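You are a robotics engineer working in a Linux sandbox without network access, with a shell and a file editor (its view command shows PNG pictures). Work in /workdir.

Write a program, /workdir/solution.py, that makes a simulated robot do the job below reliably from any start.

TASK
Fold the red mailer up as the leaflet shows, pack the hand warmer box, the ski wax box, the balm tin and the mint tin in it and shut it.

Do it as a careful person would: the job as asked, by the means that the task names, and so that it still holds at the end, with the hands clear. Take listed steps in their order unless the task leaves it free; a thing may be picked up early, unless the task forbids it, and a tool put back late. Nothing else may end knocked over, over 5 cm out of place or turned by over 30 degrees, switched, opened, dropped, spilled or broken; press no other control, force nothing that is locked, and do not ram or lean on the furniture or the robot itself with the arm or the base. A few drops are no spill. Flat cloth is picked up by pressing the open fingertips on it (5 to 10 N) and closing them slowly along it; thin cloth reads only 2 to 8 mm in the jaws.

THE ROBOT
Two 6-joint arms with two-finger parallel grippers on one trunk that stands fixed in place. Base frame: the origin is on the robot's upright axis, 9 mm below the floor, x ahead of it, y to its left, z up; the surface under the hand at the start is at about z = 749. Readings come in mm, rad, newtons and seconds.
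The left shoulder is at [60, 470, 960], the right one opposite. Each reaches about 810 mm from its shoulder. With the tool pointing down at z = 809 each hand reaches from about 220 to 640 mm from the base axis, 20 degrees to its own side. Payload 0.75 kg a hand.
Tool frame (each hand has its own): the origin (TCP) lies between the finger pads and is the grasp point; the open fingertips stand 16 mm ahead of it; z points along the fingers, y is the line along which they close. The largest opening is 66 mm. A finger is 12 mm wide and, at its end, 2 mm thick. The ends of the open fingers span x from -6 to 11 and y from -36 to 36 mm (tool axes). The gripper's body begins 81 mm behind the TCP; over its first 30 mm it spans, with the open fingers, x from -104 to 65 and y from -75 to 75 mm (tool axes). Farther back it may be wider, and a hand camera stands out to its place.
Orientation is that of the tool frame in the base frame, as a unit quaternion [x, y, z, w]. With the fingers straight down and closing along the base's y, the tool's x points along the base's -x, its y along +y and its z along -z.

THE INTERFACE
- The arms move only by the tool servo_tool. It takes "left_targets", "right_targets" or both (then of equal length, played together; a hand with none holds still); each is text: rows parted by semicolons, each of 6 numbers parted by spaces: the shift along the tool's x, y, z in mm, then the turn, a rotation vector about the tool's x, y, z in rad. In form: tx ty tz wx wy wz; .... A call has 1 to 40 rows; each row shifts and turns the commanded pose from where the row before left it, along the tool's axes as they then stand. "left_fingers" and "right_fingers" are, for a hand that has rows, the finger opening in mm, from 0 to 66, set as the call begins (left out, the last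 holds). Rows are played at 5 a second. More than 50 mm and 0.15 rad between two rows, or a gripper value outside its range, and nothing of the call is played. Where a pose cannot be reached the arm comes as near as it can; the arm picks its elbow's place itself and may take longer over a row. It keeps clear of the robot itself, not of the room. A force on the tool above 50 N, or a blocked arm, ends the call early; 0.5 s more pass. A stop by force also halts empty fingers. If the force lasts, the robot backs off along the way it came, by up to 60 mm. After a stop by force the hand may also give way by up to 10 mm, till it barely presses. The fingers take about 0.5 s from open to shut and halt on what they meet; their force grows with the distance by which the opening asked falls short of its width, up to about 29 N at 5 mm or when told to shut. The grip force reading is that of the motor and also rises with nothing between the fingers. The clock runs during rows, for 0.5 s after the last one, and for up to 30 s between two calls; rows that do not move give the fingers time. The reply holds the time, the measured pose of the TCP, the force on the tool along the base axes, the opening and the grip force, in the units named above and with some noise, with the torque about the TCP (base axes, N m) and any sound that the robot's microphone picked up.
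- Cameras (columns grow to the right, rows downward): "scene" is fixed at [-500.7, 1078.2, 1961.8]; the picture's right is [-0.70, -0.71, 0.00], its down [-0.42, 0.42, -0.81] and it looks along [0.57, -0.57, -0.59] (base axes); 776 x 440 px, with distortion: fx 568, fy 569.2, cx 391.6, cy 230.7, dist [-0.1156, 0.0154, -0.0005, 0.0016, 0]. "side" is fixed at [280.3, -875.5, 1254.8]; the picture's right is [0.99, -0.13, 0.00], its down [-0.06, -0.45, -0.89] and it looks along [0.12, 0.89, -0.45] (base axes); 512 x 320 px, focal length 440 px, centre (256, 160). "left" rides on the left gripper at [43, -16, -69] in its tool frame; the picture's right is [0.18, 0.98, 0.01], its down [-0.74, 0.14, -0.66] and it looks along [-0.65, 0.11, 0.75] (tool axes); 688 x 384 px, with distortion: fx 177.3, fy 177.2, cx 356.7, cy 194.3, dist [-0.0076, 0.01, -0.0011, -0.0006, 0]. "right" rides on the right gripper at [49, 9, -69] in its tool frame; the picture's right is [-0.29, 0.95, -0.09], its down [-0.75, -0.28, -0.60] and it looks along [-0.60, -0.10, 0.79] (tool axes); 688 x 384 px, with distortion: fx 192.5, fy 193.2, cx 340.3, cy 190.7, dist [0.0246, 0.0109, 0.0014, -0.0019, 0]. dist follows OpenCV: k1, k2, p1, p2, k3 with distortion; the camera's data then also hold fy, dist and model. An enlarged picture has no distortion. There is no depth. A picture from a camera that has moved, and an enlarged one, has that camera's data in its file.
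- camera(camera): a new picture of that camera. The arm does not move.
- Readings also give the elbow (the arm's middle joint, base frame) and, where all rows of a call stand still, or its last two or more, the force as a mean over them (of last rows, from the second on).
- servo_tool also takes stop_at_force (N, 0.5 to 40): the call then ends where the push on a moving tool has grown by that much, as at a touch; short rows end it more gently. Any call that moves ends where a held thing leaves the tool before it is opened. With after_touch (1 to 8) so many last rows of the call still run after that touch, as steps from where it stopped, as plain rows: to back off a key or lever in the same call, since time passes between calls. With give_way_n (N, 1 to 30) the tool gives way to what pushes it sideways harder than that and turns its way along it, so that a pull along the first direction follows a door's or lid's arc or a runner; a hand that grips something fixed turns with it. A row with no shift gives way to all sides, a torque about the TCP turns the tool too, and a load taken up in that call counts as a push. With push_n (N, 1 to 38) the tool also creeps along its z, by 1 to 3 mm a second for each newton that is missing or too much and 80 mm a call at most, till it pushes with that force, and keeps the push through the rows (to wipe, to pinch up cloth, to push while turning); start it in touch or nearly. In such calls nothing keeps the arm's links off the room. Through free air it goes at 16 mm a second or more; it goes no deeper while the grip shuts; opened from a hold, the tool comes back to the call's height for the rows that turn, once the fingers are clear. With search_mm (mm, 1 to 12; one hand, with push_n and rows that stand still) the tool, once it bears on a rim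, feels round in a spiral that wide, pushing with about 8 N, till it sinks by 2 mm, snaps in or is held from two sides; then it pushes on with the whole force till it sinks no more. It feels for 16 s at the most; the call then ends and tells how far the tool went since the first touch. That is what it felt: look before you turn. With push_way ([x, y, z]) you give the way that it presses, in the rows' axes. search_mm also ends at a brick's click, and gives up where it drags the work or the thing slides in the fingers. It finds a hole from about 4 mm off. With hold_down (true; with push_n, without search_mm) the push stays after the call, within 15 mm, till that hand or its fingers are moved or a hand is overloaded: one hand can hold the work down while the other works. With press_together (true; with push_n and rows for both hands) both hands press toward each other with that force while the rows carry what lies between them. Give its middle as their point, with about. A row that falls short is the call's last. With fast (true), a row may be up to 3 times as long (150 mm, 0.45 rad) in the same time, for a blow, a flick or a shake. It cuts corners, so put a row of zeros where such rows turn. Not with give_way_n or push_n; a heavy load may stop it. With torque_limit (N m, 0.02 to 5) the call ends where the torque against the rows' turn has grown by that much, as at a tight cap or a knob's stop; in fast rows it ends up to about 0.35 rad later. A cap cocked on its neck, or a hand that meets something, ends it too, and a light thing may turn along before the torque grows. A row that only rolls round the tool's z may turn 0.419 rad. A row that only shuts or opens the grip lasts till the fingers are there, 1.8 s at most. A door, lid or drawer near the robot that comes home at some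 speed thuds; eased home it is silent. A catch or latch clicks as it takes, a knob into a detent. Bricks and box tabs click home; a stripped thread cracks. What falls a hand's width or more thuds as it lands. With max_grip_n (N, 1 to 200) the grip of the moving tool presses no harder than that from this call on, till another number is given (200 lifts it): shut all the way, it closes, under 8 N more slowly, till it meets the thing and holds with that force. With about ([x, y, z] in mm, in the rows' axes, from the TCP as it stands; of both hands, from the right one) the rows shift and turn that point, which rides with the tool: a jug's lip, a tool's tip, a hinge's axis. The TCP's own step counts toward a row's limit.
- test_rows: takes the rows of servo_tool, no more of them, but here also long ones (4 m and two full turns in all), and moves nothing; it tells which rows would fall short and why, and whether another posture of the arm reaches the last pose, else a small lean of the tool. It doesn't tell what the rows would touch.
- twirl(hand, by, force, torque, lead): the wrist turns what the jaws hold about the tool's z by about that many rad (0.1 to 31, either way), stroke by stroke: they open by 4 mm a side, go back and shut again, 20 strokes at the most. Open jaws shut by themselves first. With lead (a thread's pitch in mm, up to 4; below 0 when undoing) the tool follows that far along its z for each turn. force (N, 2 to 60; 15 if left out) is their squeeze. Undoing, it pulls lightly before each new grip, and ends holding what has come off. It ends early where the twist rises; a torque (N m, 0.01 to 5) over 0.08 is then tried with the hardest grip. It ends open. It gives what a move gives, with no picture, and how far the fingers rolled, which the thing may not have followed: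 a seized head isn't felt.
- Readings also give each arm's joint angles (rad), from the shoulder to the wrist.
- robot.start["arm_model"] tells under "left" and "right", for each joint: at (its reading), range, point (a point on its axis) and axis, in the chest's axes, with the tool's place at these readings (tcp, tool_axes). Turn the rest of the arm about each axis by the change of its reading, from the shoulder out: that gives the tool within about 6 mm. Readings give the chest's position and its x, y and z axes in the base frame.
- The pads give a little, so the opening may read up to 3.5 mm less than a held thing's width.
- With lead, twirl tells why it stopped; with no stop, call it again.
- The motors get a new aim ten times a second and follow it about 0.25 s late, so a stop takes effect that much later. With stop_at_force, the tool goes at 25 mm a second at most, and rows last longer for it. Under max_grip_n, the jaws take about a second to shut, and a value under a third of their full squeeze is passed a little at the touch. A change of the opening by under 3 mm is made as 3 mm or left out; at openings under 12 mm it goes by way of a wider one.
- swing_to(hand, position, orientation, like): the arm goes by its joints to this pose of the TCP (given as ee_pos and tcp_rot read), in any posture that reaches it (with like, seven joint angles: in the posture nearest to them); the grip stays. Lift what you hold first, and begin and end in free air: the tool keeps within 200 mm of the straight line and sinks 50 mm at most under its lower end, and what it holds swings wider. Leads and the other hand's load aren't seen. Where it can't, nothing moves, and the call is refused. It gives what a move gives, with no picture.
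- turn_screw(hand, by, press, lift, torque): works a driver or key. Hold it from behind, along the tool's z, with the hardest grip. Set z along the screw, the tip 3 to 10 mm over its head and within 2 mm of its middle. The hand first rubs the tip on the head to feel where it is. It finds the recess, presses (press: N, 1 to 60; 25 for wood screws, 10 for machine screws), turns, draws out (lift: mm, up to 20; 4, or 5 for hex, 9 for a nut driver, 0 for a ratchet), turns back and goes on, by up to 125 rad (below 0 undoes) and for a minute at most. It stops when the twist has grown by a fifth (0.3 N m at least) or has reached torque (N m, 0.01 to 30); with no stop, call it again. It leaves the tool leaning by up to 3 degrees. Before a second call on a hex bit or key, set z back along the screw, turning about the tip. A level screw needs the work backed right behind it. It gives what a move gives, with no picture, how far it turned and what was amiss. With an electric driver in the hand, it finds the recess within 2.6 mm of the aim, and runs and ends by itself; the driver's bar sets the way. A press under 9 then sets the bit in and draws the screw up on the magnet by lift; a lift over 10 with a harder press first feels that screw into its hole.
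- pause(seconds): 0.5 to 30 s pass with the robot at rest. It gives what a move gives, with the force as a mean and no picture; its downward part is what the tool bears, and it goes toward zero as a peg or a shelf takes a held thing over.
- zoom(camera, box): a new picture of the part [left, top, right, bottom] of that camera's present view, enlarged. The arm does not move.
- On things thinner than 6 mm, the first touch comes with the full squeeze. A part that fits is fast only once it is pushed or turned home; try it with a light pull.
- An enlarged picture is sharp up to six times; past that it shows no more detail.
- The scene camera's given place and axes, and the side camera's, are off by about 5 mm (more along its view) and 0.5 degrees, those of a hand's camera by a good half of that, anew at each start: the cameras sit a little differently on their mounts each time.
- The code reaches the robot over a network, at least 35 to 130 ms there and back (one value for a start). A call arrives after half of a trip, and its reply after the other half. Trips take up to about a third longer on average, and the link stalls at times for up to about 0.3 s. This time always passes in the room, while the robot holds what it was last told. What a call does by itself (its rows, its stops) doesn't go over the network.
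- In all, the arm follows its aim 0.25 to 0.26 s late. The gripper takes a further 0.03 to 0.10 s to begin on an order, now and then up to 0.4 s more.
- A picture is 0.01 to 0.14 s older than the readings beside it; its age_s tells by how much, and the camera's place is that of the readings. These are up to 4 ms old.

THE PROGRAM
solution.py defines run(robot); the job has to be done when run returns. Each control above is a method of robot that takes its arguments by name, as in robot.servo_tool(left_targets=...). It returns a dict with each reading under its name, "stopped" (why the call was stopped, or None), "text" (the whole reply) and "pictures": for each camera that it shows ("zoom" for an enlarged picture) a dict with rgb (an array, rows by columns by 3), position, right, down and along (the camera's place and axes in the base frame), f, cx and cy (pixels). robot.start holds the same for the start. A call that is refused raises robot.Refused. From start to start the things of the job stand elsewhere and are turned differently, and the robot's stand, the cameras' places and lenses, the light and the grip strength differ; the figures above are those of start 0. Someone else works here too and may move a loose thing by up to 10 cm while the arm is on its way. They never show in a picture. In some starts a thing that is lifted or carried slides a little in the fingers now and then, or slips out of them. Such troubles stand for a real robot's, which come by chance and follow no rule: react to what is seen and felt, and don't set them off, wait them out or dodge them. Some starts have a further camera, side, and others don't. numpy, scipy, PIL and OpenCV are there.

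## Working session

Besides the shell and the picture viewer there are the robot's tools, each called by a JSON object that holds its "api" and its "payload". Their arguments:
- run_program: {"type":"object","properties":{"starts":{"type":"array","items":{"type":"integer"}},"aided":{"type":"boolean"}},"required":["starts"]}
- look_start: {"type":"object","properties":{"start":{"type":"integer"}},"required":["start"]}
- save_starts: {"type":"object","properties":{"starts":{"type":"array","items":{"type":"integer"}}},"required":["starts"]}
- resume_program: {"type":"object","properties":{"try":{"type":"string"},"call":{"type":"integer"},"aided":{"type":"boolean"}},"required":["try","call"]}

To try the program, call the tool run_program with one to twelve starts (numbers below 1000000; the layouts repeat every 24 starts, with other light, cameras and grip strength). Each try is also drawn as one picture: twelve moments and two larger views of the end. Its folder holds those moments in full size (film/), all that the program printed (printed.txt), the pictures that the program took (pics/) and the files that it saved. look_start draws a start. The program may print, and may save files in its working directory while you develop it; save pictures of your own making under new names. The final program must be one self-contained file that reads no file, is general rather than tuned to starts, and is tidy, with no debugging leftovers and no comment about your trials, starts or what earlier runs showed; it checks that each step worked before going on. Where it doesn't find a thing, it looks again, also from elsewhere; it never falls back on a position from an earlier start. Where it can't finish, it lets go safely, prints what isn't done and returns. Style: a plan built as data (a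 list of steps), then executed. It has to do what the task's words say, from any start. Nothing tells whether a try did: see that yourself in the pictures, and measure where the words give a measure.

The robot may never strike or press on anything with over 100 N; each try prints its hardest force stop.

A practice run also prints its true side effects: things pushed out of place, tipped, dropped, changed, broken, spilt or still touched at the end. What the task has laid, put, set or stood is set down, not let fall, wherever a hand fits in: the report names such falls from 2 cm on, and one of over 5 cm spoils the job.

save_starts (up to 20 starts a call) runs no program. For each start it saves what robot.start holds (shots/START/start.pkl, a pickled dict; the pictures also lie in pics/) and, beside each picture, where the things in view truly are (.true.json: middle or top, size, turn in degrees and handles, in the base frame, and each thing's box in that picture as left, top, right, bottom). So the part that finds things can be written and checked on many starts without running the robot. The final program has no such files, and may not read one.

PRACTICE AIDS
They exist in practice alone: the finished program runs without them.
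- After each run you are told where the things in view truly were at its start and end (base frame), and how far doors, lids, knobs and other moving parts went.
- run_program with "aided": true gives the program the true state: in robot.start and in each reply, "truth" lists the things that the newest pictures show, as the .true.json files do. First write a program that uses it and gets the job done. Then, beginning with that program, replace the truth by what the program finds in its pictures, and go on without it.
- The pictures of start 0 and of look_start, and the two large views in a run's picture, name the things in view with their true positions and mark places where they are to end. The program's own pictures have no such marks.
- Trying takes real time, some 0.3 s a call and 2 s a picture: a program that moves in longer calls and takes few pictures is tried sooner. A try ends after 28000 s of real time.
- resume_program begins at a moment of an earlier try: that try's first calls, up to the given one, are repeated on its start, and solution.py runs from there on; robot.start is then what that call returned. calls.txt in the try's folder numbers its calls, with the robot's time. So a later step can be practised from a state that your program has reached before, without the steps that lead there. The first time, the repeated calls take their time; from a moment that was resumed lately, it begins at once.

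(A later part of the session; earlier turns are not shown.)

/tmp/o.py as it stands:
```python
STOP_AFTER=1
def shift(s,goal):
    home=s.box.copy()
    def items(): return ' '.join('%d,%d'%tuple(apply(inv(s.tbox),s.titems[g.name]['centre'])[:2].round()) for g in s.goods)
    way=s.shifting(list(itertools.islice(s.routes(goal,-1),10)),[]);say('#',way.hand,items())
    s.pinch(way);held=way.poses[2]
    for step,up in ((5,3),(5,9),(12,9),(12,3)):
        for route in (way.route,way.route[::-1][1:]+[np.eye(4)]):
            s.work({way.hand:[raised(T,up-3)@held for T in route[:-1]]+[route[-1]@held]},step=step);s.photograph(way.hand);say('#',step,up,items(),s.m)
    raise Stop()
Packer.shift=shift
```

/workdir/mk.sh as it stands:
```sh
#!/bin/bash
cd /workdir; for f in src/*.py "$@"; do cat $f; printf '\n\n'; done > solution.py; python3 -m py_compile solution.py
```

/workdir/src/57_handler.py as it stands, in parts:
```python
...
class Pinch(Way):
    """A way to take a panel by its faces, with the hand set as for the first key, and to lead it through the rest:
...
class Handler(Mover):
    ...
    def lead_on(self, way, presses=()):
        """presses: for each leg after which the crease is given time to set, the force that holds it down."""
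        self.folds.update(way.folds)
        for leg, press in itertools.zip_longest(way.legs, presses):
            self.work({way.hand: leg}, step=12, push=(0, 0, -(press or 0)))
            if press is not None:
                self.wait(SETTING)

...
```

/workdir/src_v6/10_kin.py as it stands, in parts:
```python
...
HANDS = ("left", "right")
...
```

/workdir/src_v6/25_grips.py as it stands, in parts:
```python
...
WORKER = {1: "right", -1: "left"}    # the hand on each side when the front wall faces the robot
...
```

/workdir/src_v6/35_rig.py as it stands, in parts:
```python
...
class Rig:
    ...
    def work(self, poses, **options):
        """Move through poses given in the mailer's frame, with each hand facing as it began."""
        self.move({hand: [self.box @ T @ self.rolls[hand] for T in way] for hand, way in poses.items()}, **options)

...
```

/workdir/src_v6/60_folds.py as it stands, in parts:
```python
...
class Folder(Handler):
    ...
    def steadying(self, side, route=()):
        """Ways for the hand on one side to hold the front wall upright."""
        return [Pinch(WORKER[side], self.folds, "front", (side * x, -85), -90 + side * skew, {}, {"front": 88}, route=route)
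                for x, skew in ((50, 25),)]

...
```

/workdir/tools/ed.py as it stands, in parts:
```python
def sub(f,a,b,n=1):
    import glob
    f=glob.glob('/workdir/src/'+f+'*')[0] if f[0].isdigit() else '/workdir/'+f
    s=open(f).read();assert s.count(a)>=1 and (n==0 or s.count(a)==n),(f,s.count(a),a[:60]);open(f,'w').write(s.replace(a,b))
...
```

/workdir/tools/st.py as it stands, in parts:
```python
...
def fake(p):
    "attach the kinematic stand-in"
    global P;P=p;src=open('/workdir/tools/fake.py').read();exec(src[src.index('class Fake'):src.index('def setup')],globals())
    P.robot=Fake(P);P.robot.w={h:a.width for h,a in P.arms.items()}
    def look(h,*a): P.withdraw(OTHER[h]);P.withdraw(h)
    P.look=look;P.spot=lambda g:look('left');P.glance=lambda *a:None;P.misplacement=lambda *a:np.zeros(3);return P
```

```bash
cd /workdir && cat src/35_rig.py; cat tools/fake.py f2.sh f24.sh r.sh; cat tools/st.py
```

```text
def slide(A, B, s):
    """A pose between two tool poses, with the fingertips on the straight line."""
    R = blend(A, B, s)[:3, :3]
    return pose(R, tip_of(A) * (1 - s) + tip_of(B) * s - R @ TIP)


def steps_between(A, B, step, swivel):
    return max(1, math.ceil(max(np.linalg.norm(tip_of(A) - tip_of(B)) / step,
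                                np.linalg.norm(rotvec(A[:3, :3].T @ B[:3, :3])) / swivel)))


def filled(poses, step=25.0, swivel=0.2):
    out = [poses[0]]
    for A, B in zip(poses, poses[1:]):
        n = steps_between(A, B, step, swivel)
        out += [slide(A, B, (k + 1) / n) for k in range(n)]
    return out


ROLLS = (np.eye(4), pose(p=TIP) @ pose(turn(EZ, 180)) @ pose(p=-TIP))


class Way:
    """Tool poses for a hand to pass. scenes: for each pose, the card that it has to keep off; bears: where it
    presses, so that the table has to be under it; rolls: how the hand may face; note: for whoever made it."""

    def __init__(self, hand, poses, opening, scenes=None, bears=None, rolls=ROLLS, note=None):
        self.hand, self.opening, self.bears, self.rolls, self.note = hand, opening, bears, rolls, note
        self.poses, self.dense = np.array(poses), np.array(filled(poses))
        self.scenes = scenes or [NOTHING] * len(poses)


class Rig:
    """Both arms, and what is known of the things that they have to keep clear of."""

    def __init__(self, robot):
        self.robot = robot
        self.arms = {hand: Arm(hand, robot.start) for hand in HANDS}
        self.table = 742.0           # height of the table top
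        self.box = None              # pose of the mailer
        self.folds = dict.fromkeys(CREASES, 0.0)
        self.edge = None             # a frame on the table's near edge, x toward the table
        self.things = np.array([(500 + 0.5 * z, y, 742 + z) for y in range(-700, 701, 25) for z in range(0, 400, 25)])
        self.rolls = dict.fromkeys(HANDS, ROLLS[0])
        self.shunned = {hand: [] for hand in HANDS}      # postures to which no way was found
        self.heard = ""
        self.random = np.random.default_rng(0)

    def take(self, reply):
        for arm in self.arms.values():
            arm.read(reply)
        self.heard += reply["text"]

    def heed(self, stop):
        """A stop leaves both arms commanded to where they are."""
        if stop:
            for arm in self.arms.values():
                arm.rest_here()
            raise (Slipped if "left the tool" in stop else Trouble)("a move was cut short: " + stop.split(";")[0])

    def wait(self, seconds=0.5):
        self.take(self.robot.pause(seconds=seconds))

    def card_points(self):
        return apply(self.box, card(self.folds))

    def on_table(self, points):
        return np.min(apply(inv(self.edge), points)[..., 0])

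    def arm_line(self, hand, q):
        frames = links(hand, q + self.arms[hand].zero)
        return np.vstack([np.linspace(frames[2][:3, 3], frames[4][:3, 3], 8),
                          apply(frames[-1], [(0, 0, -165), (0, 0, -130)])])

    def clearance(self, hand, q, opening, points, other=True, tips=True):
        """The least gap between this arm and the table, the robot's platform, the other arm and some points."""
        T, line = self.arms[hand].true_pose(q), self.arm_line(hand, q)
        corners = apply(T, np.vstack(hand_hulls(opening)[0 if tips else 2:]))
        gaps = [corners[:, 2].min() - self.table, 4 * self.arms[hand].off_platform(q) + 8]
        near = points[np.linalg.norm(points - line[-1], axis=1) < 190]
        if len(near):
            gaps += [hand_gap(T, opening, near).min() - CARD / 2, cdist(line[:8], points[::5]).min() - 40]
        if other:
            arm = self.arms[OTHER[hand]]
            U, theirs = arm.true_pose(), self.arm_line(arm.hand, arm.q)
            gaps.append(cdist(line, theirs).min() - 75)
            if gaps[-1] < 220:
                gaps += [hand_gap(T, opening, theirs).min() - 38, hand_gap(U, arm.width, line).min() - 38,
                         hand_gap(T, opening, apply(U, hand_points(arm.width))).min()]
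        return min(gaps)

    def swing(self, hand, aim):
        arm = self.arms[hand]
        order = arm.lead(aim)
        T, s = forward(hand, order), -SIDE[hand]
        try:
            reply = self.robot.swing_to(hand=hand, position=T[:3, 3].tolist(),
                                        orientation=Rotation.from_matrix(T[:3, :3]).as_quat().tolist(),
                                        like=np.insert(order * vec(s, 1, 1, s, 1, s), 2, 0).tolist())
        except self.robot.Refused as refusal:
            arm.lead(arm.q.copy())
            raise NoWay("the %s arm cannot swing there: %s" % (hand, refusal))
        arm.command = T
        self.take(reply)
        self.heed(reply["stopped"])

    def clear_route(self, hand, goal, direct):
        """The shortest row of postures that was found to take an arm to these joint angles through free air; or None."""
        arm = self.arms[hand]
        start, width = arm.aim, arm.width
        points = self.things if self.box is None else np.vstack([self.card_points()[::2], self.things])
        ends = [self.clearance(hand, q, width, points) for q in (start, goal)]

        def length(a, b):
            return np.linalg.norm((a - b) * vec(450, 450, 350, 200, 200, 100))

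        def is_clear(route):
            for a, b in zip(route, route[1:]):
                for q in self.random.permutation(np.linspace(a, b, 2 + int(length(a, b) / 18))):
                    need = min([22] + [gap - 3 + 0.15 * length(q, end) for gap, end in zip(ends, (start, goal))])
                    if self.clearance(hand, q, width, points) < need:
                        return False
            return True

        def drawn_back(q, by):
            frames = links(hand, q)
            way = self.random.uniform(size=2) @ vec((-0.2, 0.5 * SIDE[hand], 0.8), -frames[-1][:3, 2])
            wrist = frames[4][:3, 3] + (way + self.random.normal(size=3) * 0.4) * by
            return np.r_[joints_for(hand, pose(p=wrist + WRIST_TO_TCP * EZ))[0][:3], q[3:]]

        routes = [[start, goal]] * direct
        for k in range(240):
            between = start + (goal - start) * self.random.uniform(size=6)
            vias = [drawn_back(q, 40 + k) for q in ([between], [start, goal], [start, between, goal])[k % 3]]
            if all(((q > JOINT_LOW + 0.03) & (q < JOINT_HIGH - 0.03)).all() and q[2] > 0.4 for q in vias):
                routes.append([start, *vias, goal])
        routes.sort(key=lambda route: sum(60 + length(a, b) for a, b in zip(route, route[1:])))
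        return next(filter(is_clear, routes), None)

    def travel(self, hand, goal, opening=None, tries=4):
        """Swing through free air to these joint angles, by a detour where the direct way is not clear."""
        def hops(a, b):
            """The robot swings by a way of its own where the direct one is much bent, so that is gone in parts."""
            path = np.array([forward(hand, q)[:3, 3] for q in np.linspace(a, b, 15)])
            bend = np.linalg.norm(path - np.linspace(path[0], path[-1], 15), axis=1).max()
            if bend < 140 and path[:, 2].min() > path[[0, -1], 2].min() - 30:
                return [b]
            return hops(a, (a + b) / 2) + hops((a + b) / 2, b)

        for route in filter(None, (self.clear_route(hand, goal, k == 0) for k in range(tries))):
            with contextlib.suppress(NoWay):
                for q in sum(map(hops, route, route[1:]), []):
                    self.swing(hand, q)
                break
        else:
            self.shunned[hand].append(goal)
            raise NoWay("the %s arm has no clear way" % hand)
        if opening is not None and abs(opening - self.arms[hand].width) > 1.5:
            self.grip(hand, opening)

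    def withdraw(self, hand):
        """Take a hand up and over to its own side."""
        T = tool_at((320, SIDE[hand] * 420, self.table + 230), EZ, EY)
        if np.linalg.norm(tip_of(T) - tip_of(self.arms[hand].true_pose())) > 40:
            self.travel(hand, self.arms[hand].readings_for(T, vec(0, 0, 1.5, 0, 1.5, 0))[0])

    def play(self, aims, push=(0, 0, 0), loose=False, **options):
        """Servo along joint angles, for one hand or both. loose: it is no fault if the card leaves the fingers."""
        k, n, slips = 0, len(next(iter(aims.values()))), 0
        paths = {hand: aims.get(hand, [arm.aim] * n) for hand, arm in self.arms.items()}
        while k < n:
            try:
                for hand in HANDS * (slips > 0):
                    self.swing(hand, paths[hand][k])
                rows = {hand + "_targets": self.arms[hand].rows(path[k:k + 39] + path[k:k + 39][-1:], push)
                        for hand, path in aims.items()}
                reply = self.robot.servo_tool(**rows, **options)
                self.take(reply)
                self.heed(reply["stopped"] or "out of reach" * ("out of reach" in reply["text"]))
                k += 39
            except Slipped as slip:
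                slips += 1
                if not loose or slips > 6:
                    raise
                row = re.search(r"row (\d+)", str(slip))
                k = min(k + (max(0, int(row.group(1)) - 2) if row else 0), n - 1)

    def move(self, poses, step=20.0, swivel=0.13, opening=None, **options):
        """Lead the fingertips through poses (hand -> list; lists of one length), step mm at most in each row."""
        ways = {hand: [self.arms[hand].true_pose(self.arms[hand].aim)] + list(way) for hand, way in poses.items()}
        aims = {hand: [self.arms[hand].aim] for hand in ways}
        for k in range(1, len(next(iter(ways.values())))):
            n = max(steps_between(way[k - 1], way[k], step, swivel) for way in ways.values())
            for hand, way in ways.items():
                path, room = self.arms[hand].follow([slide(way[k - 1], way[k], (i + 1) / n) for i in range(n)],
                                                    aims[hand][-1])
                if room < 0:
                    raise Trouble("the %s arm cannot follow the move" % hand)
                aims[hand] += path
        if opening is not None:
            options.update({hand + "_fingers": float(np.clip(opening, 0, 66)) for hand in ways})
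        self.play({hand: path[1:] for hand, path in aims.items()}, **options)

    def grip(self, hand, opening, force=200, push=(0, 0, 0)):
        self.play({hand: [self.arms[hand].aim]}, push, max_grip_n=force, **{hand + "_fingers": opening})

    def rate(self, ways, frame, least=0.0, other=False):
        """The way that suits its arm best in this frame: its merit (up to 1), the way, its roll, the first joints."""
        best = (least, None, None, None)
        for way in ways:
            arm = self.arms[way.hand]
            limit = 1 if way.bears is None else min(1, (self.on_table(apply(frame, way.bears)) - 8) / 15)
            for roll in way.rolls:
                for room, q in arm.postures(frame @ way.dense @ roll, 18 * best[0]):
                    merit = min(room / 18, limit)
                    merit -= abs(merit) * (0.03 if other else 0.01) * np.abs(q - arm.aim).sum()
                    merit -= 0.5 * sum(np.abs(q - failed).sum() < 0.25 for failed in self.shunned[way.hand])
                    path = arm.follow(frame @ way.poses @ roll, q)[0] if merit > best[0] else []
                    for at, scene in zip(path, way.scenes):
                        if merit > best[0]:
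                            points = np.vstack([apply(frame, scene), self.things])
                            merit = min(merit, (self.clearance(way.hand, at, way.opening, points, other, False) + 5) / 10)
                    if merit > best[0]:
                        best = (merit, way, roll, q)
        return best

    def begin(self, ways, opening=None, frame=None):
        """Take a hand to the start of the best of these ways, which lie in the mailer's frame if in no other."""
        _, way, roll, q = self.rate(ways, self.box if frame is None else frame, other=True)
        if way is None:
            raise NoWay("no posture of the arm has room for this")
        self.rolls[way.hand] = roll
        self.travel(way.hand, q, way.opening if opening is None else opening)
        return way

    def work(self, poses, **options):
        """Move through poses given in the mailer's frame, with each hand facing as it began."""
        self.move({hand: [self.box @ T @ self.rolls[hand] for T in way] for hand, way in poses.items()}, **options)

    def bear_down(self, hand, T, press, most, **options):
        """Move down to a pose against a spring, pressing as hard as it takes up to a limit; that force is returned."""
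        for _ in range(3):
            self.work({hand: [T]}, push=(0, 0, -press), **options)
            lag = self.arms[hand].lag()[2]
            if lag < 2 or press == most:
                break
            press = min(press + 0.4 * lag, most)
        return press
"""Kinematic stand-in for the robot: runs the plan on recorded maps. usage: fake.py START"""
exec(open('/workdir/tools/load.py').read())
import traceback
class Fake:
    class Refused(Exception): pass
    def __init__(s,p): s.q={h:p.arms[h].q for h in HANDS};s.w={h:66. for h in HANDS};s.t=0
    def reply(s,**k):
        r=dict(stopped=None,text='click')
        for h in HANDS:
            g=-SIDE[h];r[h+'_joint angles']=np.insert(s.q[h]*[g,1,1,g,1,g],2,0);r[h+'_gripper_width']=s.w[h];r[h+'_force']=[0,0,0]
        return r
    pause=reply
    def swing_to(s,hand,position,orientation,like):
        s.q[hand]=read_joints(hand,{hand+'_joint angles':like});s.t+=3;return s.reply()
    def servo_tool(s,**k):
        for h in HANDS:
            if h+'_targets' in k:
                s.q[h]=P.arms[h].aim;s.t+=.5+.2*k[h+'_targets'].count(';');s.w[h]=k.get(h+'_fingers',s.w[h])
                if k.get('max_grip_n')==11: s.w[h]=60
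                if k.get(h+'_fingers')==0:
                    f=sys._getframe()
                    while f:
                        n=f.f_code.co_name;L=f.f_locals
                        if n=='travel': break
                        w={'carry':lambda:L['good'].size[0]-1,'pinch':lambda:L['way'].thick-.8,'clamp':lambda:8.5,'crease_strip':lambda:2,'shift':lambda:8.5,'seat_tab':lambda:8.5}.get(n)
                        if w: s.w[h]=w();break
                        f=f.f_back
        return s.reply()
def setup(n):
    global P
    rec=sorted(glob.glob(f'/workdir/runs/05[5-9]_start{n}')+glob.glob(f'/workdir/runs/0[6-9]?_start{n}'));T=truth(n)
    if rec: P,V=load(rec[0],upto=30);V=V[:22:2]+V[22:30];P.find_goods(V);P.map_table(V)
    else:
        P,V=load('/workdir/runs/055_start17',upto=30);m=T['red mailer'];P.box=P.placed(*m['centre'][:2],m['yaw']);P.edge=P.placed(min(240,*[T[g.name]['centre'][0]-50 for g in P.goods]),0,0);P.unsure=cKDTree([(0,0,0)])
        l=T.get('leaflet',dict(centre=(680,330),yaw=-90));foot=P.placed(*l['centre'][:2],l['yaw']+90)@pose(p=(-72,-228,0));board=block((0,),range(-10,471,16),range(0,300,18));P.stand=apply(foot,np.vstack([board+0.5*board[:,2:]*EX,block(range(0,220,10),(-10,),(3,))]))
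    for g in P.goods: t=T[g.name];g.pose=P.placed(*t['centre'][:2],t['yaw']+90);g.size=vec(*t['size'][1::-1])
    P.mind_things();P.robot=Fake(P)
    def look(h,*a): P.withdraw(OTHER[h]);P.withdraw(h)
    P.look=look;P.spot=lambda g:look('left');P.glance=lambda *a:None;P.misplacement=lambda *a:np.zeros(3)
    sh=P.shift;P.shift=lambda goal:(print('   shift',goal[:2,3].round(),round(heading(goal))),sh(goal))
    ar=P.arrange
    cr=P.crank;P.crank=lambda w:(print('   crank',w.note[0],w.hand),cr(w))
    fo=P.fold
    def fold(w,*a,**k):
        if w.route: print(' leg',w.hand[0],list(w.folds),round(heading(P.box@w.route[-1])),end='')
        f=dict(P.folds);fo(w,*a,**k)
    P.fold=fold
    def arrange(parts):
        try: r=ar(parts)
        except NoWay: print([why(w,P.box) for w in parts()]);raise
        m=[10*P.rate(w,P.box,-1)[0] for w in parts()];print('%s'%np.round(m),[why(w,P.box) for w in parts()] if min(m)<2 else '',end=' ');return r
    P.arrange=arrange
    return P
def why(ways,box):
    o=[]
    for w in ways:
        arm=P.arms[w.hand]
        for i,roll in enumerate(w.rolls):
            room,q=max(arm.postures(box@w.dense@roll),key=lambda a:a[0]);path=arm.follow(box@w.poses@roll,q)[0]
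            c=[P.clearance(w.hand,at,w.opening,np.vstack([apply(box,sc),P.things]),False,False) for at,sc in zip(path,w.scenes)]
            o+=['%s%d room %.0f gap %.0f@%d'%(w.hand[0],i,room,min(c),np.argmin(c))]
    return ', '.join(o)
def step(name,*a):
    t=time.time()
    try: getattr(P,name)(*a);print(name,[getattr(x,'name',x) for x in a],'ok t=%d cpu=%d'%(P.robot.t,time.time()-t))
    except Trouble as e: print(name,'FAIL',e,[(f.name,f.lineno) for f in traceback.extract_tb(e.__traceback__)][1:]);sys.exit()
if __name__=='__main__':
    setup(int(sys.argv[1]))
    step('clear_table');print([g.pose[:2,3].round() for g in P.goods])
    while not P.flattened:
        step('raise_front')
        if P.folds['front']==60: P.folds['front']=47
    P.folds['front']=86
    if len(sys.argv)>2: sys.exit()
    while P.folds['back']<70: step('raise_back');P.folds['back']={60:47,78:73}.get(P.folds['back'],0)
    for sd in (-1,1): step('fold_ears',sd)
    for sd in (1,1,-1,-1): step('roll_side',sd)
    G=P.goods
    for a in ((G[0],-1),(G[1],1),(G[2],-1,G[0]),(G[3],1,G[1])):
        while a[0].seat is None: step('pack',*a)
    step('fold_flaps');P.folds['tuck']=56;step('shut')
cd /workdir; export OMP_NUM_THREADS=1 OPENBLAS_NUM_THREADS=1; (timeout 550 python3 -u tools/fake.py $1 > /tmp/a.txt 2>&1 &  timeout 550 python3 -u tools/fake.py $2 > /tmp/b.txt 2>&1; wait); for f in a b; do tail -n 60 /tmp/$f.txt | grep -v '\^\^' | cut -c1-220 | tr '\n' ';' ; echo; done
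cd /workdir; export OMP_NUM_THREADS=1 OPENBLAS_NUM_THREADS=1; mkdir -p /tmp/f; echo ${2:-$(seq 0 23)} | tr ' ' '\n' | xargs -P2 -I{} sh -c "timeout 400 python3 -u tools/fake.py {} $1 > /tmp/f/{}.txt 2>&1"; for n in ${2:-$(seq 0 23)}; do echo -n "$n: "; grep -v '^\[array\|^clear_table .. ok' /tmp/f/$n.txt | tr '\n' ';' | sed 's/raise_front \[\] ok//g; s/  */ /g; s/back ear/be/g' | tr -d "'[]" | cut -c1-260; done
# r.sh RUN: troubles and the last look of each start
cd /workdir; for d in runs/$1_start*; do echo "== ${d#*start} $(grep '^## ' $d/log.txt | sed 's/^## at.* \(c[0-9]*\)$/\1/; s/While trying to //; s/^## //; s/a move was cut short: //; s/The mailer is folded.*/DONE/' | cut -c1-110 | tr '\n' ';') | $(grep '^# ' $d/log.txt | tail -1 | cut -c3-100)"; done
"from st import *; P=state('062_start3',649)  -> offline Packer with the saved state (src as it is now)"
import glob,pickle,types,sys
exec(''.join(open(f).read()+'\n\n' for f in sorted(glob.glob('/workdir/src/*.py'))),globals())
np.set_printoptions(precision=1,suppress=True,linewidth=200)
def state(run,call=None):
    D=pickle.load(open('/workdir/runs/%s/states.pkl'%run,'rb'));d=pickle.loads(D[max(k for k in D if call is None or k<=call)])
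    st=pickle.load(open('/workdir/runs/%s/shots.pkl'%run,'rb'))['start']
    P=Packer(types.SimpleNamespace(start=st))
    for g,v in zip(P.goods,d.pop('goods')): g.__dict__.update(v)
    for h,v in d.pop('arms').items(): P.arms[h].__dict__.update(v)
    P.__dict__.update(d);P.unsure=cKDTree(P.unsure)
    if len(P.stand) and not P.screens: P.screens=[P.stand[[1,16,494,509]]]
    return P
class Got(Exception): pass
def parts(P,f,*a):
    "the ways that a move hands to arrange"
    def grab(ch): raise Got(ch())
    P.arrange=grab
    try: f(*a)
    except Got as g: return g.args[0]
    finally: del P.arrange
def why(P,way,box=None):
    box=P.box if box is None else box;arm=P.arms[way.hand]
    for r,roll in enumerate(way.rolls):
        for room,q in arm.postures(box@way.dense@roll):
            if room<-25: continue
            path=arm.follow(box@way.poses@roll,q)[0]
            print(' ',way.hand,'roll',r,'room %.0f'%room,'gaps',[round(P.clearance(way.hand,at,way.opening,np.vstack([apply(box,s),P.things]),False,False)) for at,s in zip(path,way.scenes)])
def limits(P,way,box=None):
    "which limit is the tightest along a way"
    box=P.box if box is None else box;arm=P.arms[way.hand];out=[]
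    for r,roll in enumerate(way.rolls):
        for room,q in arm.postures(box@way.dense@roll):
            if room<-30: continue
            L=[]
            for k,T in enumerate(box@way.dense@roll):
                q,spare=arm.readings_for(T,q);m=np.degrees(np.minimum(q-JOINT_LOW,JOINT_HIGH-q))
                L+=[((spare-3)/1.5,'reach',k),(m.min(),'j%d'%m.argmin(),k),(math.degrees(abs(q[4]))*1.2-6,'sing',k),(2*arm.off_platform(q),'plat',k)]
            b={}
            for v,n,k in sorted(L): b.setdefault(n,(v,k))
            out.append('r%d '%r+' '.join('%s %.0f@%d'%(n,*v) for n,v in list(b.items())[:3]))
    return way.hand[0]+' n%d '%len(way.dense)+' | '.join(out)
def shots(run,idx,P=None):
    "views of a run, judged and screened as they were"
    S=pickle.load(open('/workdir/runs/%s/shots.pkl'%run,'rb'));P=P or state(run);V=[]
    for i in idx:
        sh=S['shots'][i];P.adopt(sh['x'])
        for h,(q,w) in sh['arms'].items(): P.arms[h].q,P.arms[h].width=q,w
        v=View({**sh['pic'],'rgb':cv2.imdecode(sh['png'],-1)},P.arms[sh['hand']]);P.screen(v);v.judge(*S['redness'][sh['hand']]);v.sh=sh;V.append(v)
    return P,V
def xtrue(v):
    x=v.sh['x'].copy();T=v.sh['off']@v.sh['tbox'];x[:3]=*T[:2,3],heading(T);x[FOLDS]=[v.sh['tfolds'][c] for c in CREASES];return x
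def draw(P,V,x,cols=3,w=500,what='rgb'):
    ims=[]
    for v in V:
        poses=P.seen_poses(v,x);_,_,px,out=v.contour(poses);m=v.silhouette(poses);ys,xs=np.nonzero(m)
        im=(v.rgb*(0.5+0.5*v.clear[...,None]) if what=='rgb' else np.dstack([v.evidence*127+128]*3)).astype(np.uint8);im=cv2.resize(im,None,fx=4,fy=4,interpolation=cv2.INTER_CUBIC)
        if len(px):
            wrong=(v.sample(v.evidence,px[:,None]+out[:,None]*[[-2],[2]])*vec(-1,1)>0.5).any(-1);off=v.edges(px,out,2)
            for p,wr,o in zip(px,wrong,off): cv2.circle(im,tuple(((p+.5)*4).astype(int).tolist()),2,(0,0,255) if wr else (0,255,0) if abs(o)<1.5 else (255,255,0),-1)
        c=int(xs.min()+xs.max())*2,int(ys.min()+ys.max())*2;r=int(max(np.ptp(xs),np.ptp(ys)*4/3))*2+50
        im=cv2.getRectSubPix(im,(2*r,r*3//2),c);ims.append(cv2.resize(im,(w,w*3//4),interpolation=cv2.INTER_AREA))
    ims+=[ims[0]*0]*(-len(ims)%cols);cv2.imwrite('/tmp/m.png',np.vstack([np.hstack(ims[i:i+cols]) for i in range(0,len(ims),cols)])[...,::-1])
def gaps(way,folds,skip=()):
    "nearest panels along a way, per roll"
    ps=panel_poses(folds)
    for r,roll in enumerate(way.rolls):
        L=sorted((hand_gap(T@roll,way.opening,apply(ps[n],CARD_POINTS[n])).min()-1.4,n,k) for k,T in enumerate(way.poses) for n in PANELS if n not in skip);b={}
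        for v,n,k in L: b.setdefault(n,(v,k))
        print('  roll',r,', '.join('%s %.0f@%d'%(n,*v) for n,v in list(b.items())[:4]))
def bestplace(P,ps,n=1500,c=(420,-40,-100),s=(40,70,20)):
    "the placement with the most joint room"
    def m(at,least):
        w=99
        for ways in ps:
            if w>least: w=min(w,max(r for way in ways for roll in way.rolls for r,_ in P.arms[way.hand].postures(P.placed(*at)@way.dense@roll,least)))
        return w
    b=(-60,vec(*c));rng=np.random.default_rng(0)
    for k in range(n):
        at=rng.normal(c,s) if k<n/2 else rng.normal(b[1],vec(*s)/6);v=m(at,b[0])
        if v>b[0]: b=(v,at)
    return b
def fake(p):
    "attach the kinematic stand-in"
    global P;P=p;src=open('/workdir/tools/fake.py').read();exec(src[src.index('class Fake'):src.index('def setup')],globals())
    P.robot=Fake(P);P.robot.w={h:a.width for h,a in P.arms.items()}
    def look(h,*a): P.withdraw(OTHER[h]);P.withdraw(h)
    P.look=look;P.spot=lambda g:look('left');P.glance=lambda *a:None;P.misplacement=lambda *a:np.zeros(3);return P
```

```bash
cd /workdir && cat tools/res.sh; cat tools/ed.py; cat runs/082_start21/log.txt | cut -c1-200 | head -40; head -3 runs/082_start21/calls.txt | cut -c1-200; grep -n '^# \|moved' runs/081_start21/log.txt | tail -32 | cut -c1-160
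```

```text
# res.sh RUN_startN CALL [RUN_startN CALL ...]: build a solution that resumes from the states saved at those calls (picked by time)
cd /workdir; python3 -c "
import pickle,sys;a=sys.argv[1:];print('STATES=%r'%[pickle.load(open('runs/%s/states.pkl'%r,'rb'))[int(c)] for r,c in zip(a[::2],a[1::2])])" "$@" > /tmp/s.py; ./mk.sh exp/dev3.py /tmp/s.py /tmp/o.py
def sub(f,a,b,n=1):
    import glob
    f=glob.glob('/workdir/src/'+f+'*')[0] if f[0].isdigit() else '/workdir/'+f
    s=open(f).read();assert s.count(a)>=1 and (n==0 or s.count(a)==n),(f,s.count(a),a[:60]);open(f,'w').write(s.replace(a,b))
def cut(f,a,b,new=''):
    import glob
    f=glob.glob('/workdir/src/'+f+'*')[0];s=open(f).read();i=s.index(a);j=s.index(b,i) if b else len(s);open(f,'w').write(s[:i]+new+s[j:])
# right -30,5 31,9 -27,5 32,6
   glance v0
   pinch c803 r 1,0,-1 w26.0  F=89 B=90 tuck=58 o+=90 t+=82 i+=97 fe+=89 be+=89 w+=56 o-=90 t-=92 i-=87 fe-=89 be-=89 w-=56
   pinch c804 r 1,0,-1 w8.6  
  moved hand warmer box [463.0, -27.0, 749.0] 163.0 0 in box [-29.9   5.5  12.4]
  moved ski wax box [449.0, -86.0, 749.0] 162.0 0 in box [30.6  9.4 12.4]
  moved balm tin [462.0, -29.0, 766.0] 147.0 0 in box [-27.7   5.1  29.4]
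  moved mint tin [446.0, -86.0, 767.0] -17.0 0 in box [31.5  6.5 30.4]
   shift c805 r 0,-1,-1 w8.6 d-50,-84,15 
# 5 3 -30,5 31,9 -28,5 31,6 ([449.0, -54.0, 738.0], -107.0, 0)
  moved hand warmer box [394.0, 44.0, 749.0] 177.0 0 in box [-30.4   6.4  12.4]
  moved ski wax box [394.0, -16.0, 749.0] 177.0 0 in box [29.5  9.6 12.4]
  moved balm tin [393.0, 41.0, 766.0] 161.0 0 in box [-27.3   5.6  29.4]
  moved mint tin [392.0, -17.0, 767.0] -3.0 0 in box [30.6  7.6 30.4]
   shift c807 r 3,2,-1 w8.6 d-4,-3,1 
# 5 3 -30,6 30,10 -27,6 31,8 ([386.0, 14.0, 738.0], -93.0, 0)
  moved hand warmer box [466.0, -27.0, 749.0] 162.0 0 in box [-30.3   5.9  12.4]
  moved ski wax box [451.0, -85.0, 749.0] 162.0 0 in box [29.5  9.6 12.4]
  moved balm tin [464.0, -30.0, 766.0] 146.0 0 in box [-26.8   4.9  29.4]
  moved mint tin [448.0, -86.0, 767.0] -18.0 0 in box [31.4  7.  30.4]
   shift c809 r -1,0,-1 w8.6 d-47,-86,16 t+=81 i+=100
# 5 9 -30,6 29,10 -27,5 31,7 ([451.0, -54.0, 738.0], -108.0, 0)
  moved hand warmer box [394.0, 44.0, 749.0] 177.0 0 in box [-29.3   5.5  12.4]
  moved ski wax box [395.0, -16.0, 749.0] 177.0 0 in box [30.5  9.6 12.4]
  moved balm tin [393.0, 41.0, 766.0] 161.0 0 in box [-26.3   4.6  29.4]
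  moved mint tin [392.0, -17.0, 767.0] -3.0 0 in box [31.7  6.7 30.4]
   shift c811 r 3,2,-1 w8.6 d-3,-4,1 
# 5 9 -29,5 31,10 -26,5 32,7 ([387.0, 15.0, 738.0], -93.0, 0)
  moved hand warmer box [465.0, -29.0, 749.0] 162.0 0 in box [-30.    5.   12.4]
  moved ski wax box [450.0, -87.0, 749.0] 162.0 0 in box [29.8  8.6 12.4]
  moved balm tin [464.0, -32.0, 766.0] 146.0 0 in box [-26.8   4.9  29.4]
  moved mint tin [447.0, -88.0, 767.0] -18.0 0 in box [31.7  6.1 30.4]
   shift c813 r 1,-1,-2 w8.6 d-49,-87,16 t+=79 i+=101
# 12 9 -30,5 30,9 -27,5 32,6 ([451.0, -56.0, 738.0], -108.0, 0)
  moved hand warmer box [393.0, 46.0, 749.0] 177.0 0 in box [-30.3   5.4  12.4]
  moved ski wax box [394.0, -14.0, 749.0] 177.0 0 in box [29.5  9.6 12.4]
  moved balm tin [392.0, 42.0, 766.0] 161.0 0 in box [-26.3   4.6  29.4]
  moved mint tin [391.0, -16.0, 767.0] -3.0 0 in box [31.7  6.7 30.4]
   shift c815 r 1,2,0 w8.6  
# 12 9 -30,5 30,10 -26,5 32,7 ([386.0, 16.0, 738.0], -93.0, 0)
1 3.2 s swing_to
2 5.7 s swing_to
3 8.0 s swing_to
275:# pack c683 t1215 v103:2 cpu1 (406 -14 -100) d0,2,-1 
280:  moved balm tin [420.0, 206.0, 782.0] 154.0 1 in box [-216.1  -23.9   45.4]
283:  moved balm tin [417.0, 15.0, 768.0] 154.0 0 in box [-27.5   6.3  31.4]
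288:# pack c710 t1260 v108:2 cpu1 (406 -13 -101) d0,2,-1 t+=90/82
293:  moved mint tin [342.0, -218.0, 780.0] -11.0 0 in box [215.  -27.1  43.4]
296:  moved mint tin [407.0, -43.0, 769.0] -11.0 0 in box [31.3  6.5 32.4]
301:# pack c736 t1308 v113:2 cpu1 (406 -12 -101) d-1,2,-1 t+=90/82 i+=90/97
305:  moved hand warmer box [387.0, 46.0, 749.0] 178.0 0 in box [-29.2   6.   12.4]
306:  moved ski wax box [389.0, -14.0, 749.0] 178.0 0 in box [30.7 10.1 12.4]
307:  moved balm tin [387.0, 43.0, 766.0] 162.0 0 in box [-26.2   6.1  29.4]
308:  moved mint tin [386.0, -16.0, 767.0] -2.0 0 in box [32.8  7.1 30.4]
312:# shift c755 t1339 v116:2 cpu1 (380 15 -92) d0,2,0 t+=90/82 i+=90/97
332:# fold_flaps c795 t1426 v119:2 cpu1 (381 16 -92) d-1,1,0 tuck=59 t+=90/82 i+=90/97 w+=56 w-=55
336:  moved hand warmer box [455.0, -20.0, 749.0] 165.0 0 in box [-33.9  -2.   12.4]
337:  moved ski wax box [448.0, -84.0, 749.0] 163.0 0 in box [29.4 10.  12.4]
338:  moved balm tin [451.0, -22.0, 766.0] 151.0 0 in box [-30.8  -5.2  29.4]
339:  moved mint tin [444.0, -85.0, 767.0] -16.0 0 in box [31.5  6.5 30.4]
343:# shift c818 t1465 v122:3 cpu3 (446 -54 -107) d-1,1,0 t+=90/83 i+=90/96
347:  moved hand warmer box [458.0, -26.0, 749.0] 163.0 0 in box [-33.2  -1.9  12.4]
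348:  moved ski wax box [447.0, -90.0, 749.0] 161.0 0 in box [30.9  8.5 12.4]
349:  moved balm tin [454.0, -28.0, 766.0] 148.0 0 in box [-30.   -5.   29.4]
350:  moved mint tin [444.0, -90.0, 767.0] -18.0 0 in box [31.9  5.7 30.4]
354:# shift c837 t1501 v126:2 cpu1 (448 -60 -109) d0,1,-1 t+=90/83 i+=90/96
358:  moved ski wax box [451.0, -89.0, 749.0] 162.0 0 in box [31.7  9.2 12.4]
359:  moved mint tin [447.0, -89.0, 767.0] -17.0 0 in box [32.9  5.4 30.4]
388:# shut c893 t1595 v129:2 cpu1 (449 -58 -108) d0,0,0 lid=83 tuck=90/96 t+=90/83 i+=90/96 w+=90 t-=90/95 w-=92/89
402:# shut c919 t1642 v131:2 cpu1 (450 -58 -108) d0,1,0 lid=82 tuck=91/96 t+=90/83 i+=90/96 w+=90 w-=92
415:# shut c943 t1685 v133:2 cpu1 (450 -57 -108) d0,1,0 lid=83 tuck=91/95 t+=90/83 i+=90/96 w+=90 w-=91
429:# shut c975 t1742 v135:3 cpu3 (451 -58 -108) d0,2,0 lid=83 tuck=105/94 t+=90/83 i+=90/96 w+=90 t-=90/95 i-=90/84 w-=91
443:# shut c1002 t1792 v138:2 cpu1 (450 -57 -108) d-1,1,-1 lid=83 tuck=91/94 t+=90/83 i+=90/96 w+=90 w-=91
457:# shut c1027 t1835 v140:2 cpu1 (451 -57 -108) d-1,1,0 lid=84 tuck=98/94 t+=90/83 i+=90/96 w+=90 t-=90/95 w-=91
471:# shut c1052 t1878 v142:2 cpu1 (451 -57 -108) d-1,2,-1 lid=83 tuck=90/94 t+=90/83 i+=90/96 w+=90 w-=89
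```

```bash
cd /workdir; sed -n '332,362p' runs/081_start21/log.txt | cut -c1-170; sed -n '795,812p' runs/081_start21/calls.txt | cut -c1-120; sed -n '40,70p' runs/082_start21/log.txt | grep '^#' | cut -c1-150
```

```text
# fold_flaps c795 t1426 v119:2 cpu1 (381 16 -92) d-1,1,0 tuck=59 t+=90/82 i+=90/97 w+=56 w-=55
   glance v121
   pinch c801 r 1,0,-1 w26.0  
   pinch c802 r 1,0,-1 w8.6  
  moved hand warmer box [455.0, -20.0, 749.0] 165.0 0 in box [-33.9  -2.   12.4]
  moved ski wax box [448.0, -84.0, 749.0] 163.0 0 in box [29.4 10.  12.4]
  moved balm tin [451.0, -22.0, 766.0] 151.0 0 in box [-30.8  -5.2  29.4]
  moved mint tin [444.0, -85.0, 767.0] -16.0 0 in box [31.5  6.5 30.4]
   lead_ c803 r -1,-3,-1 w8.6 d-49,-81,15 
   fold c804 r -1,-3,-1 w25.6 d-49,-81,15 
   fold c805 r -1,0,-2 w25.6 d-49,-81,15 
# shift c818 t1465 v122:3 cpu3 (446 -54 -107) d-1,1,0 t+=90/83 i+=90/96
   glance v125
   pinch c824 l 0,0,-2 w26.0  
   pinch c825 l 0,1,-2 w8.6  
  moved hand warmer box [458.0, -26.0, 749.0] 163.0 0 in box [-33.2  -1.9  12.4]
  moved ski wax box [447.0, -90.0, 749.0] 161.0 0 in box [30.9  8.5 12.4]
  moved balm tin [454.0, -28.0, 766.0] 148.0 0 in box [-30.   -5.   29.4]
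  moved mint tin [444.0, -90.0, 767.0] -18.0 0 in box [31.9  5.7 30.4]
   lead_ c826 l 0,0,-1 w8.6 d-5,-3,2 
   fold c827 l 1,0,-2 w25.6 d-5,-3,2 
   fold c828 l 0,0,-1 w25.6 d-5,-3,2 
# shift c837 t1501 v126:2 cpu1 (448 -60 -109) d0,1,-1 t+=90/83 i+=90/96
   glance v128
   pinch c843 l -1,1,-2 w22.3  
   pinch c844 l 1,0,-2 w2.1  
  moved ski wax box [451.0, -89.0, 749.0] 162.0 0 in box [31.7  9.2 12.4]
  moved mint tin [447.0, -89.0, 767.0] -17.0 0 in box [32.9  5.4 30.4]
   tuck_ c847 l -2,2,3 w2.1 r 0,1,0 w0.0  w+=90 w-=92
   tuck_ c848 r -1,0,-2 w0.0  w+=87
   shut c852 r 1,5,4 w61.3  B=91 lid=38 tuck=64
795 1426.4 s camera
796 1432.7 s swing_to
797 1434.6 s swing_to
798 1435.8 s servo_tool
799 1436.9 s pause
800 1437.0 s camera
801 1438.8 s servo_tool
802 1440.4 s servo_tool
803 1443.8 s servo_tool
804 1445.5 s servo_tool
805 1447.3 s servo_tool
806 1449.8 s swing_to
807 1452.1 s swing_to
808 1453.3 s servo_tool
809 1454.4 s pause
810 1454.5 s camera
811 1456.4 s swing_to
812 1457.5 s pause
# 12 9 -30,5 30,10 -26,5 32,7 ([386.0, 16.0, 738.0], -93.0, 0)
# 12 3 -30,5 30,9 -26,4 31,6 ([449.0, -54.0, 738.0], -107.0, 0)
# 12 3 -27,6 31,10 -23,9 34,8 ([389.0, 14.0, 738.0], -94.0, 0)
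## stop
```

```bash
cd /workdir && python3 - <<'E'
import sys;sys.path.insert(0,'tools')
from ed import *
sub('57','''        self.folds.update(way.folds)
        for leg, press in itertools.zip_longest(way.legs, presses):
            self.work({way.hand: leg}, step=12, push''','''        self.folds.update(way.folds)
        step = 4 if way.route and self.contents else 12          # a jerk would shift what lies in the mailer
        for leg, press in itertools.zip_longest(way.legs, presses):
            self.work({way.hand: leg}, step=step, push''')
sub('60','''        return [Pinch(WORKER[side], self.folds, "front", (side * x, -85), -90 + side * skew, {}, {"front": 88}, route=route)
                for x, skew in ((50, 25),)]''','''        return [Pinch(WORKER[side], self.folds, "front", (side * 50, -85), -90 + side * 25, {}, {"front": 88}, route=route)]''')
sub('tools/fake.py','P.glance=lambda *a:None;','P.glance=P.check_place=lambda *a:None;P.latest=dict.fromkeys(HANDS);')
sub('tools/st.py','P.glance=lambda *a:None;','P.glance=P.check_place=lambda *a:None;P.latest=dict.fromkeys(HANDS);')
E
echo "STOP_AFTER=7" > /tmp/o.py; ./mk.sh exp/dev3.py /tmp/o.py; ./f2.sh 23 9
```

```text
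clear_table [] ok t=39 cpu=0;[array([ 540., -410.]), array([ 420., -410.]), array([317., 547.]), array([484., 408.])];   crank front ear- left;raise_front [] ok t=58 cpu=0;   shift [421. -25.] -110; leg l ['front ear-'] -100 leg l ['front ear-'] -110[7.]  raise_front [] ok t=108 cpu=1;   shift [401.  90.] -49; leg l ['front'] -49[8.]  raise_front [] ok t=145 cpu=3;   crank back ear- left;raise_back [] ok t=161 cpu=0;   shift [393.  44.] -67; leg l ['front'] -67[8.]  raise_back [] ok t=193 cpu=1;   shift [394. -25.] -95; leg l ['front'] -95[6.]  raise_back [] ok t=234 cpu=12;[10. 10.]  fold_ears [-1] ok t=273 cpu=0;[10. 10.]  fold_ears [1] ok t=307 cpu=0;   shift [407. -22.] -83; leg r ['front'] -83[ 6. 10.]  roll_side [1] ok t=352 cpu=3;[10.  9.]  roll_side [1] ok t=402 cpu=0;   shift [394. -23.] -99; leg r ['front'] -99[ 6. 10.]  roll_side [-1] ok t=459 cpu=3;[10. 10.]  roll_side [-1] ok t=505 cpu=0;[8.]  pack ['hand warmer box', -1] ok t=538 cpu=0;[10.]  pack ['ski wax box', 1] ok t=566 cpu=0;[10.]  pack ['balm tin', -1, 'hand warmer box'] ok t=596 cpu=0;[5.]  pack ['mint tin', 1, 'ski wax box'] ok t=623 cpu=0;   shift [355.  -5.] -86; leg l [] -86[8. 8. 9.]  fold_flaps [] ok t=715 cpu=4;   shift [440. -71.] -116; leg l [] -116[ 8. 10. 10. 10.]  shut [] ok t=812 cpu=5;
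clear_table [] ok t=70 cpu=1;[array([ 360., -410.]), array([420., 490.]), array([ 500., -410.]), array([420., 410.])];   shift [394. -28.] -95;   crank back ear+ left; leg l ['back ear+'] 28   crank tuck left; leg l ['tuck'] -10 leg l ['tuck'] -39 leg r ['back ear+'] -95[8.]     crank front ear+ right;raise_front [] ok t=193 cpu=11;   shift [424. -23.] -71; leg r ['back ear+'] -71[8.]  raise_front [] ok t=235 cpu=1;   shift [431.  -3.] -62; leg r ['front'] -62[5.]  raise_front [] ok t=269 cpu=4;   shift [380. -57.] -109; leg r ['front'] -109[7.]  raise_back [] ok t=302 cpu=1;   shift [393. -28.] -95; leg r ['front'] -95[6.]  raise_back [] ok t=339 cpu=9;[9. 9.]  fold_ears [-1] ok t=378 cpu=0;[10. 10.]  fold_ears [1] ok t=411 cpu=0;   shift [410. -12.] -78; leg r ['front'] -78[ 6. 10.]  roll_side [1] ok t=463 cpu=3;[7. 9.]  roll_side [1] ok t=519 cpu=0;   shift [397. -21.] -102; leg l ['front'] -102[6. 9.]  roll_side [-1] ok t=580 cpu=4;[ 7. 10.]  roll_side [-1] ok t=632 cpu=0;   shift [394. -30.] -92; leg r [] -92[8.]  pack ['hand warmer box', -1] ok t=684 cpu=1;   shift [386.   5.] -102; leg r [] -102[8.]  pack ['ski wax box', 1] ok t=719 cpu=1;[8.]  pack ['ski wax box', 1] ok t=754 cpu=0;   shift [395. -27.] -96; leg r [] -96[9.]  pack ['balm tin', -1, 'hand warmer box'] ok t=802 cpu=1;   shift [393.   3.] -98; leg r [] -98[8.]  pack ['mint tin', 1, 'ski wax box'] ok t=855 cpu=1;[ 9.  8. 10.]  fold_flaps [] ok t=921 cpu=0;   shift [446. -45.] -110; leg r [] -110[ 8. 10. 10. 10.]  shut [] ok t=1020 cpu=4;
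```

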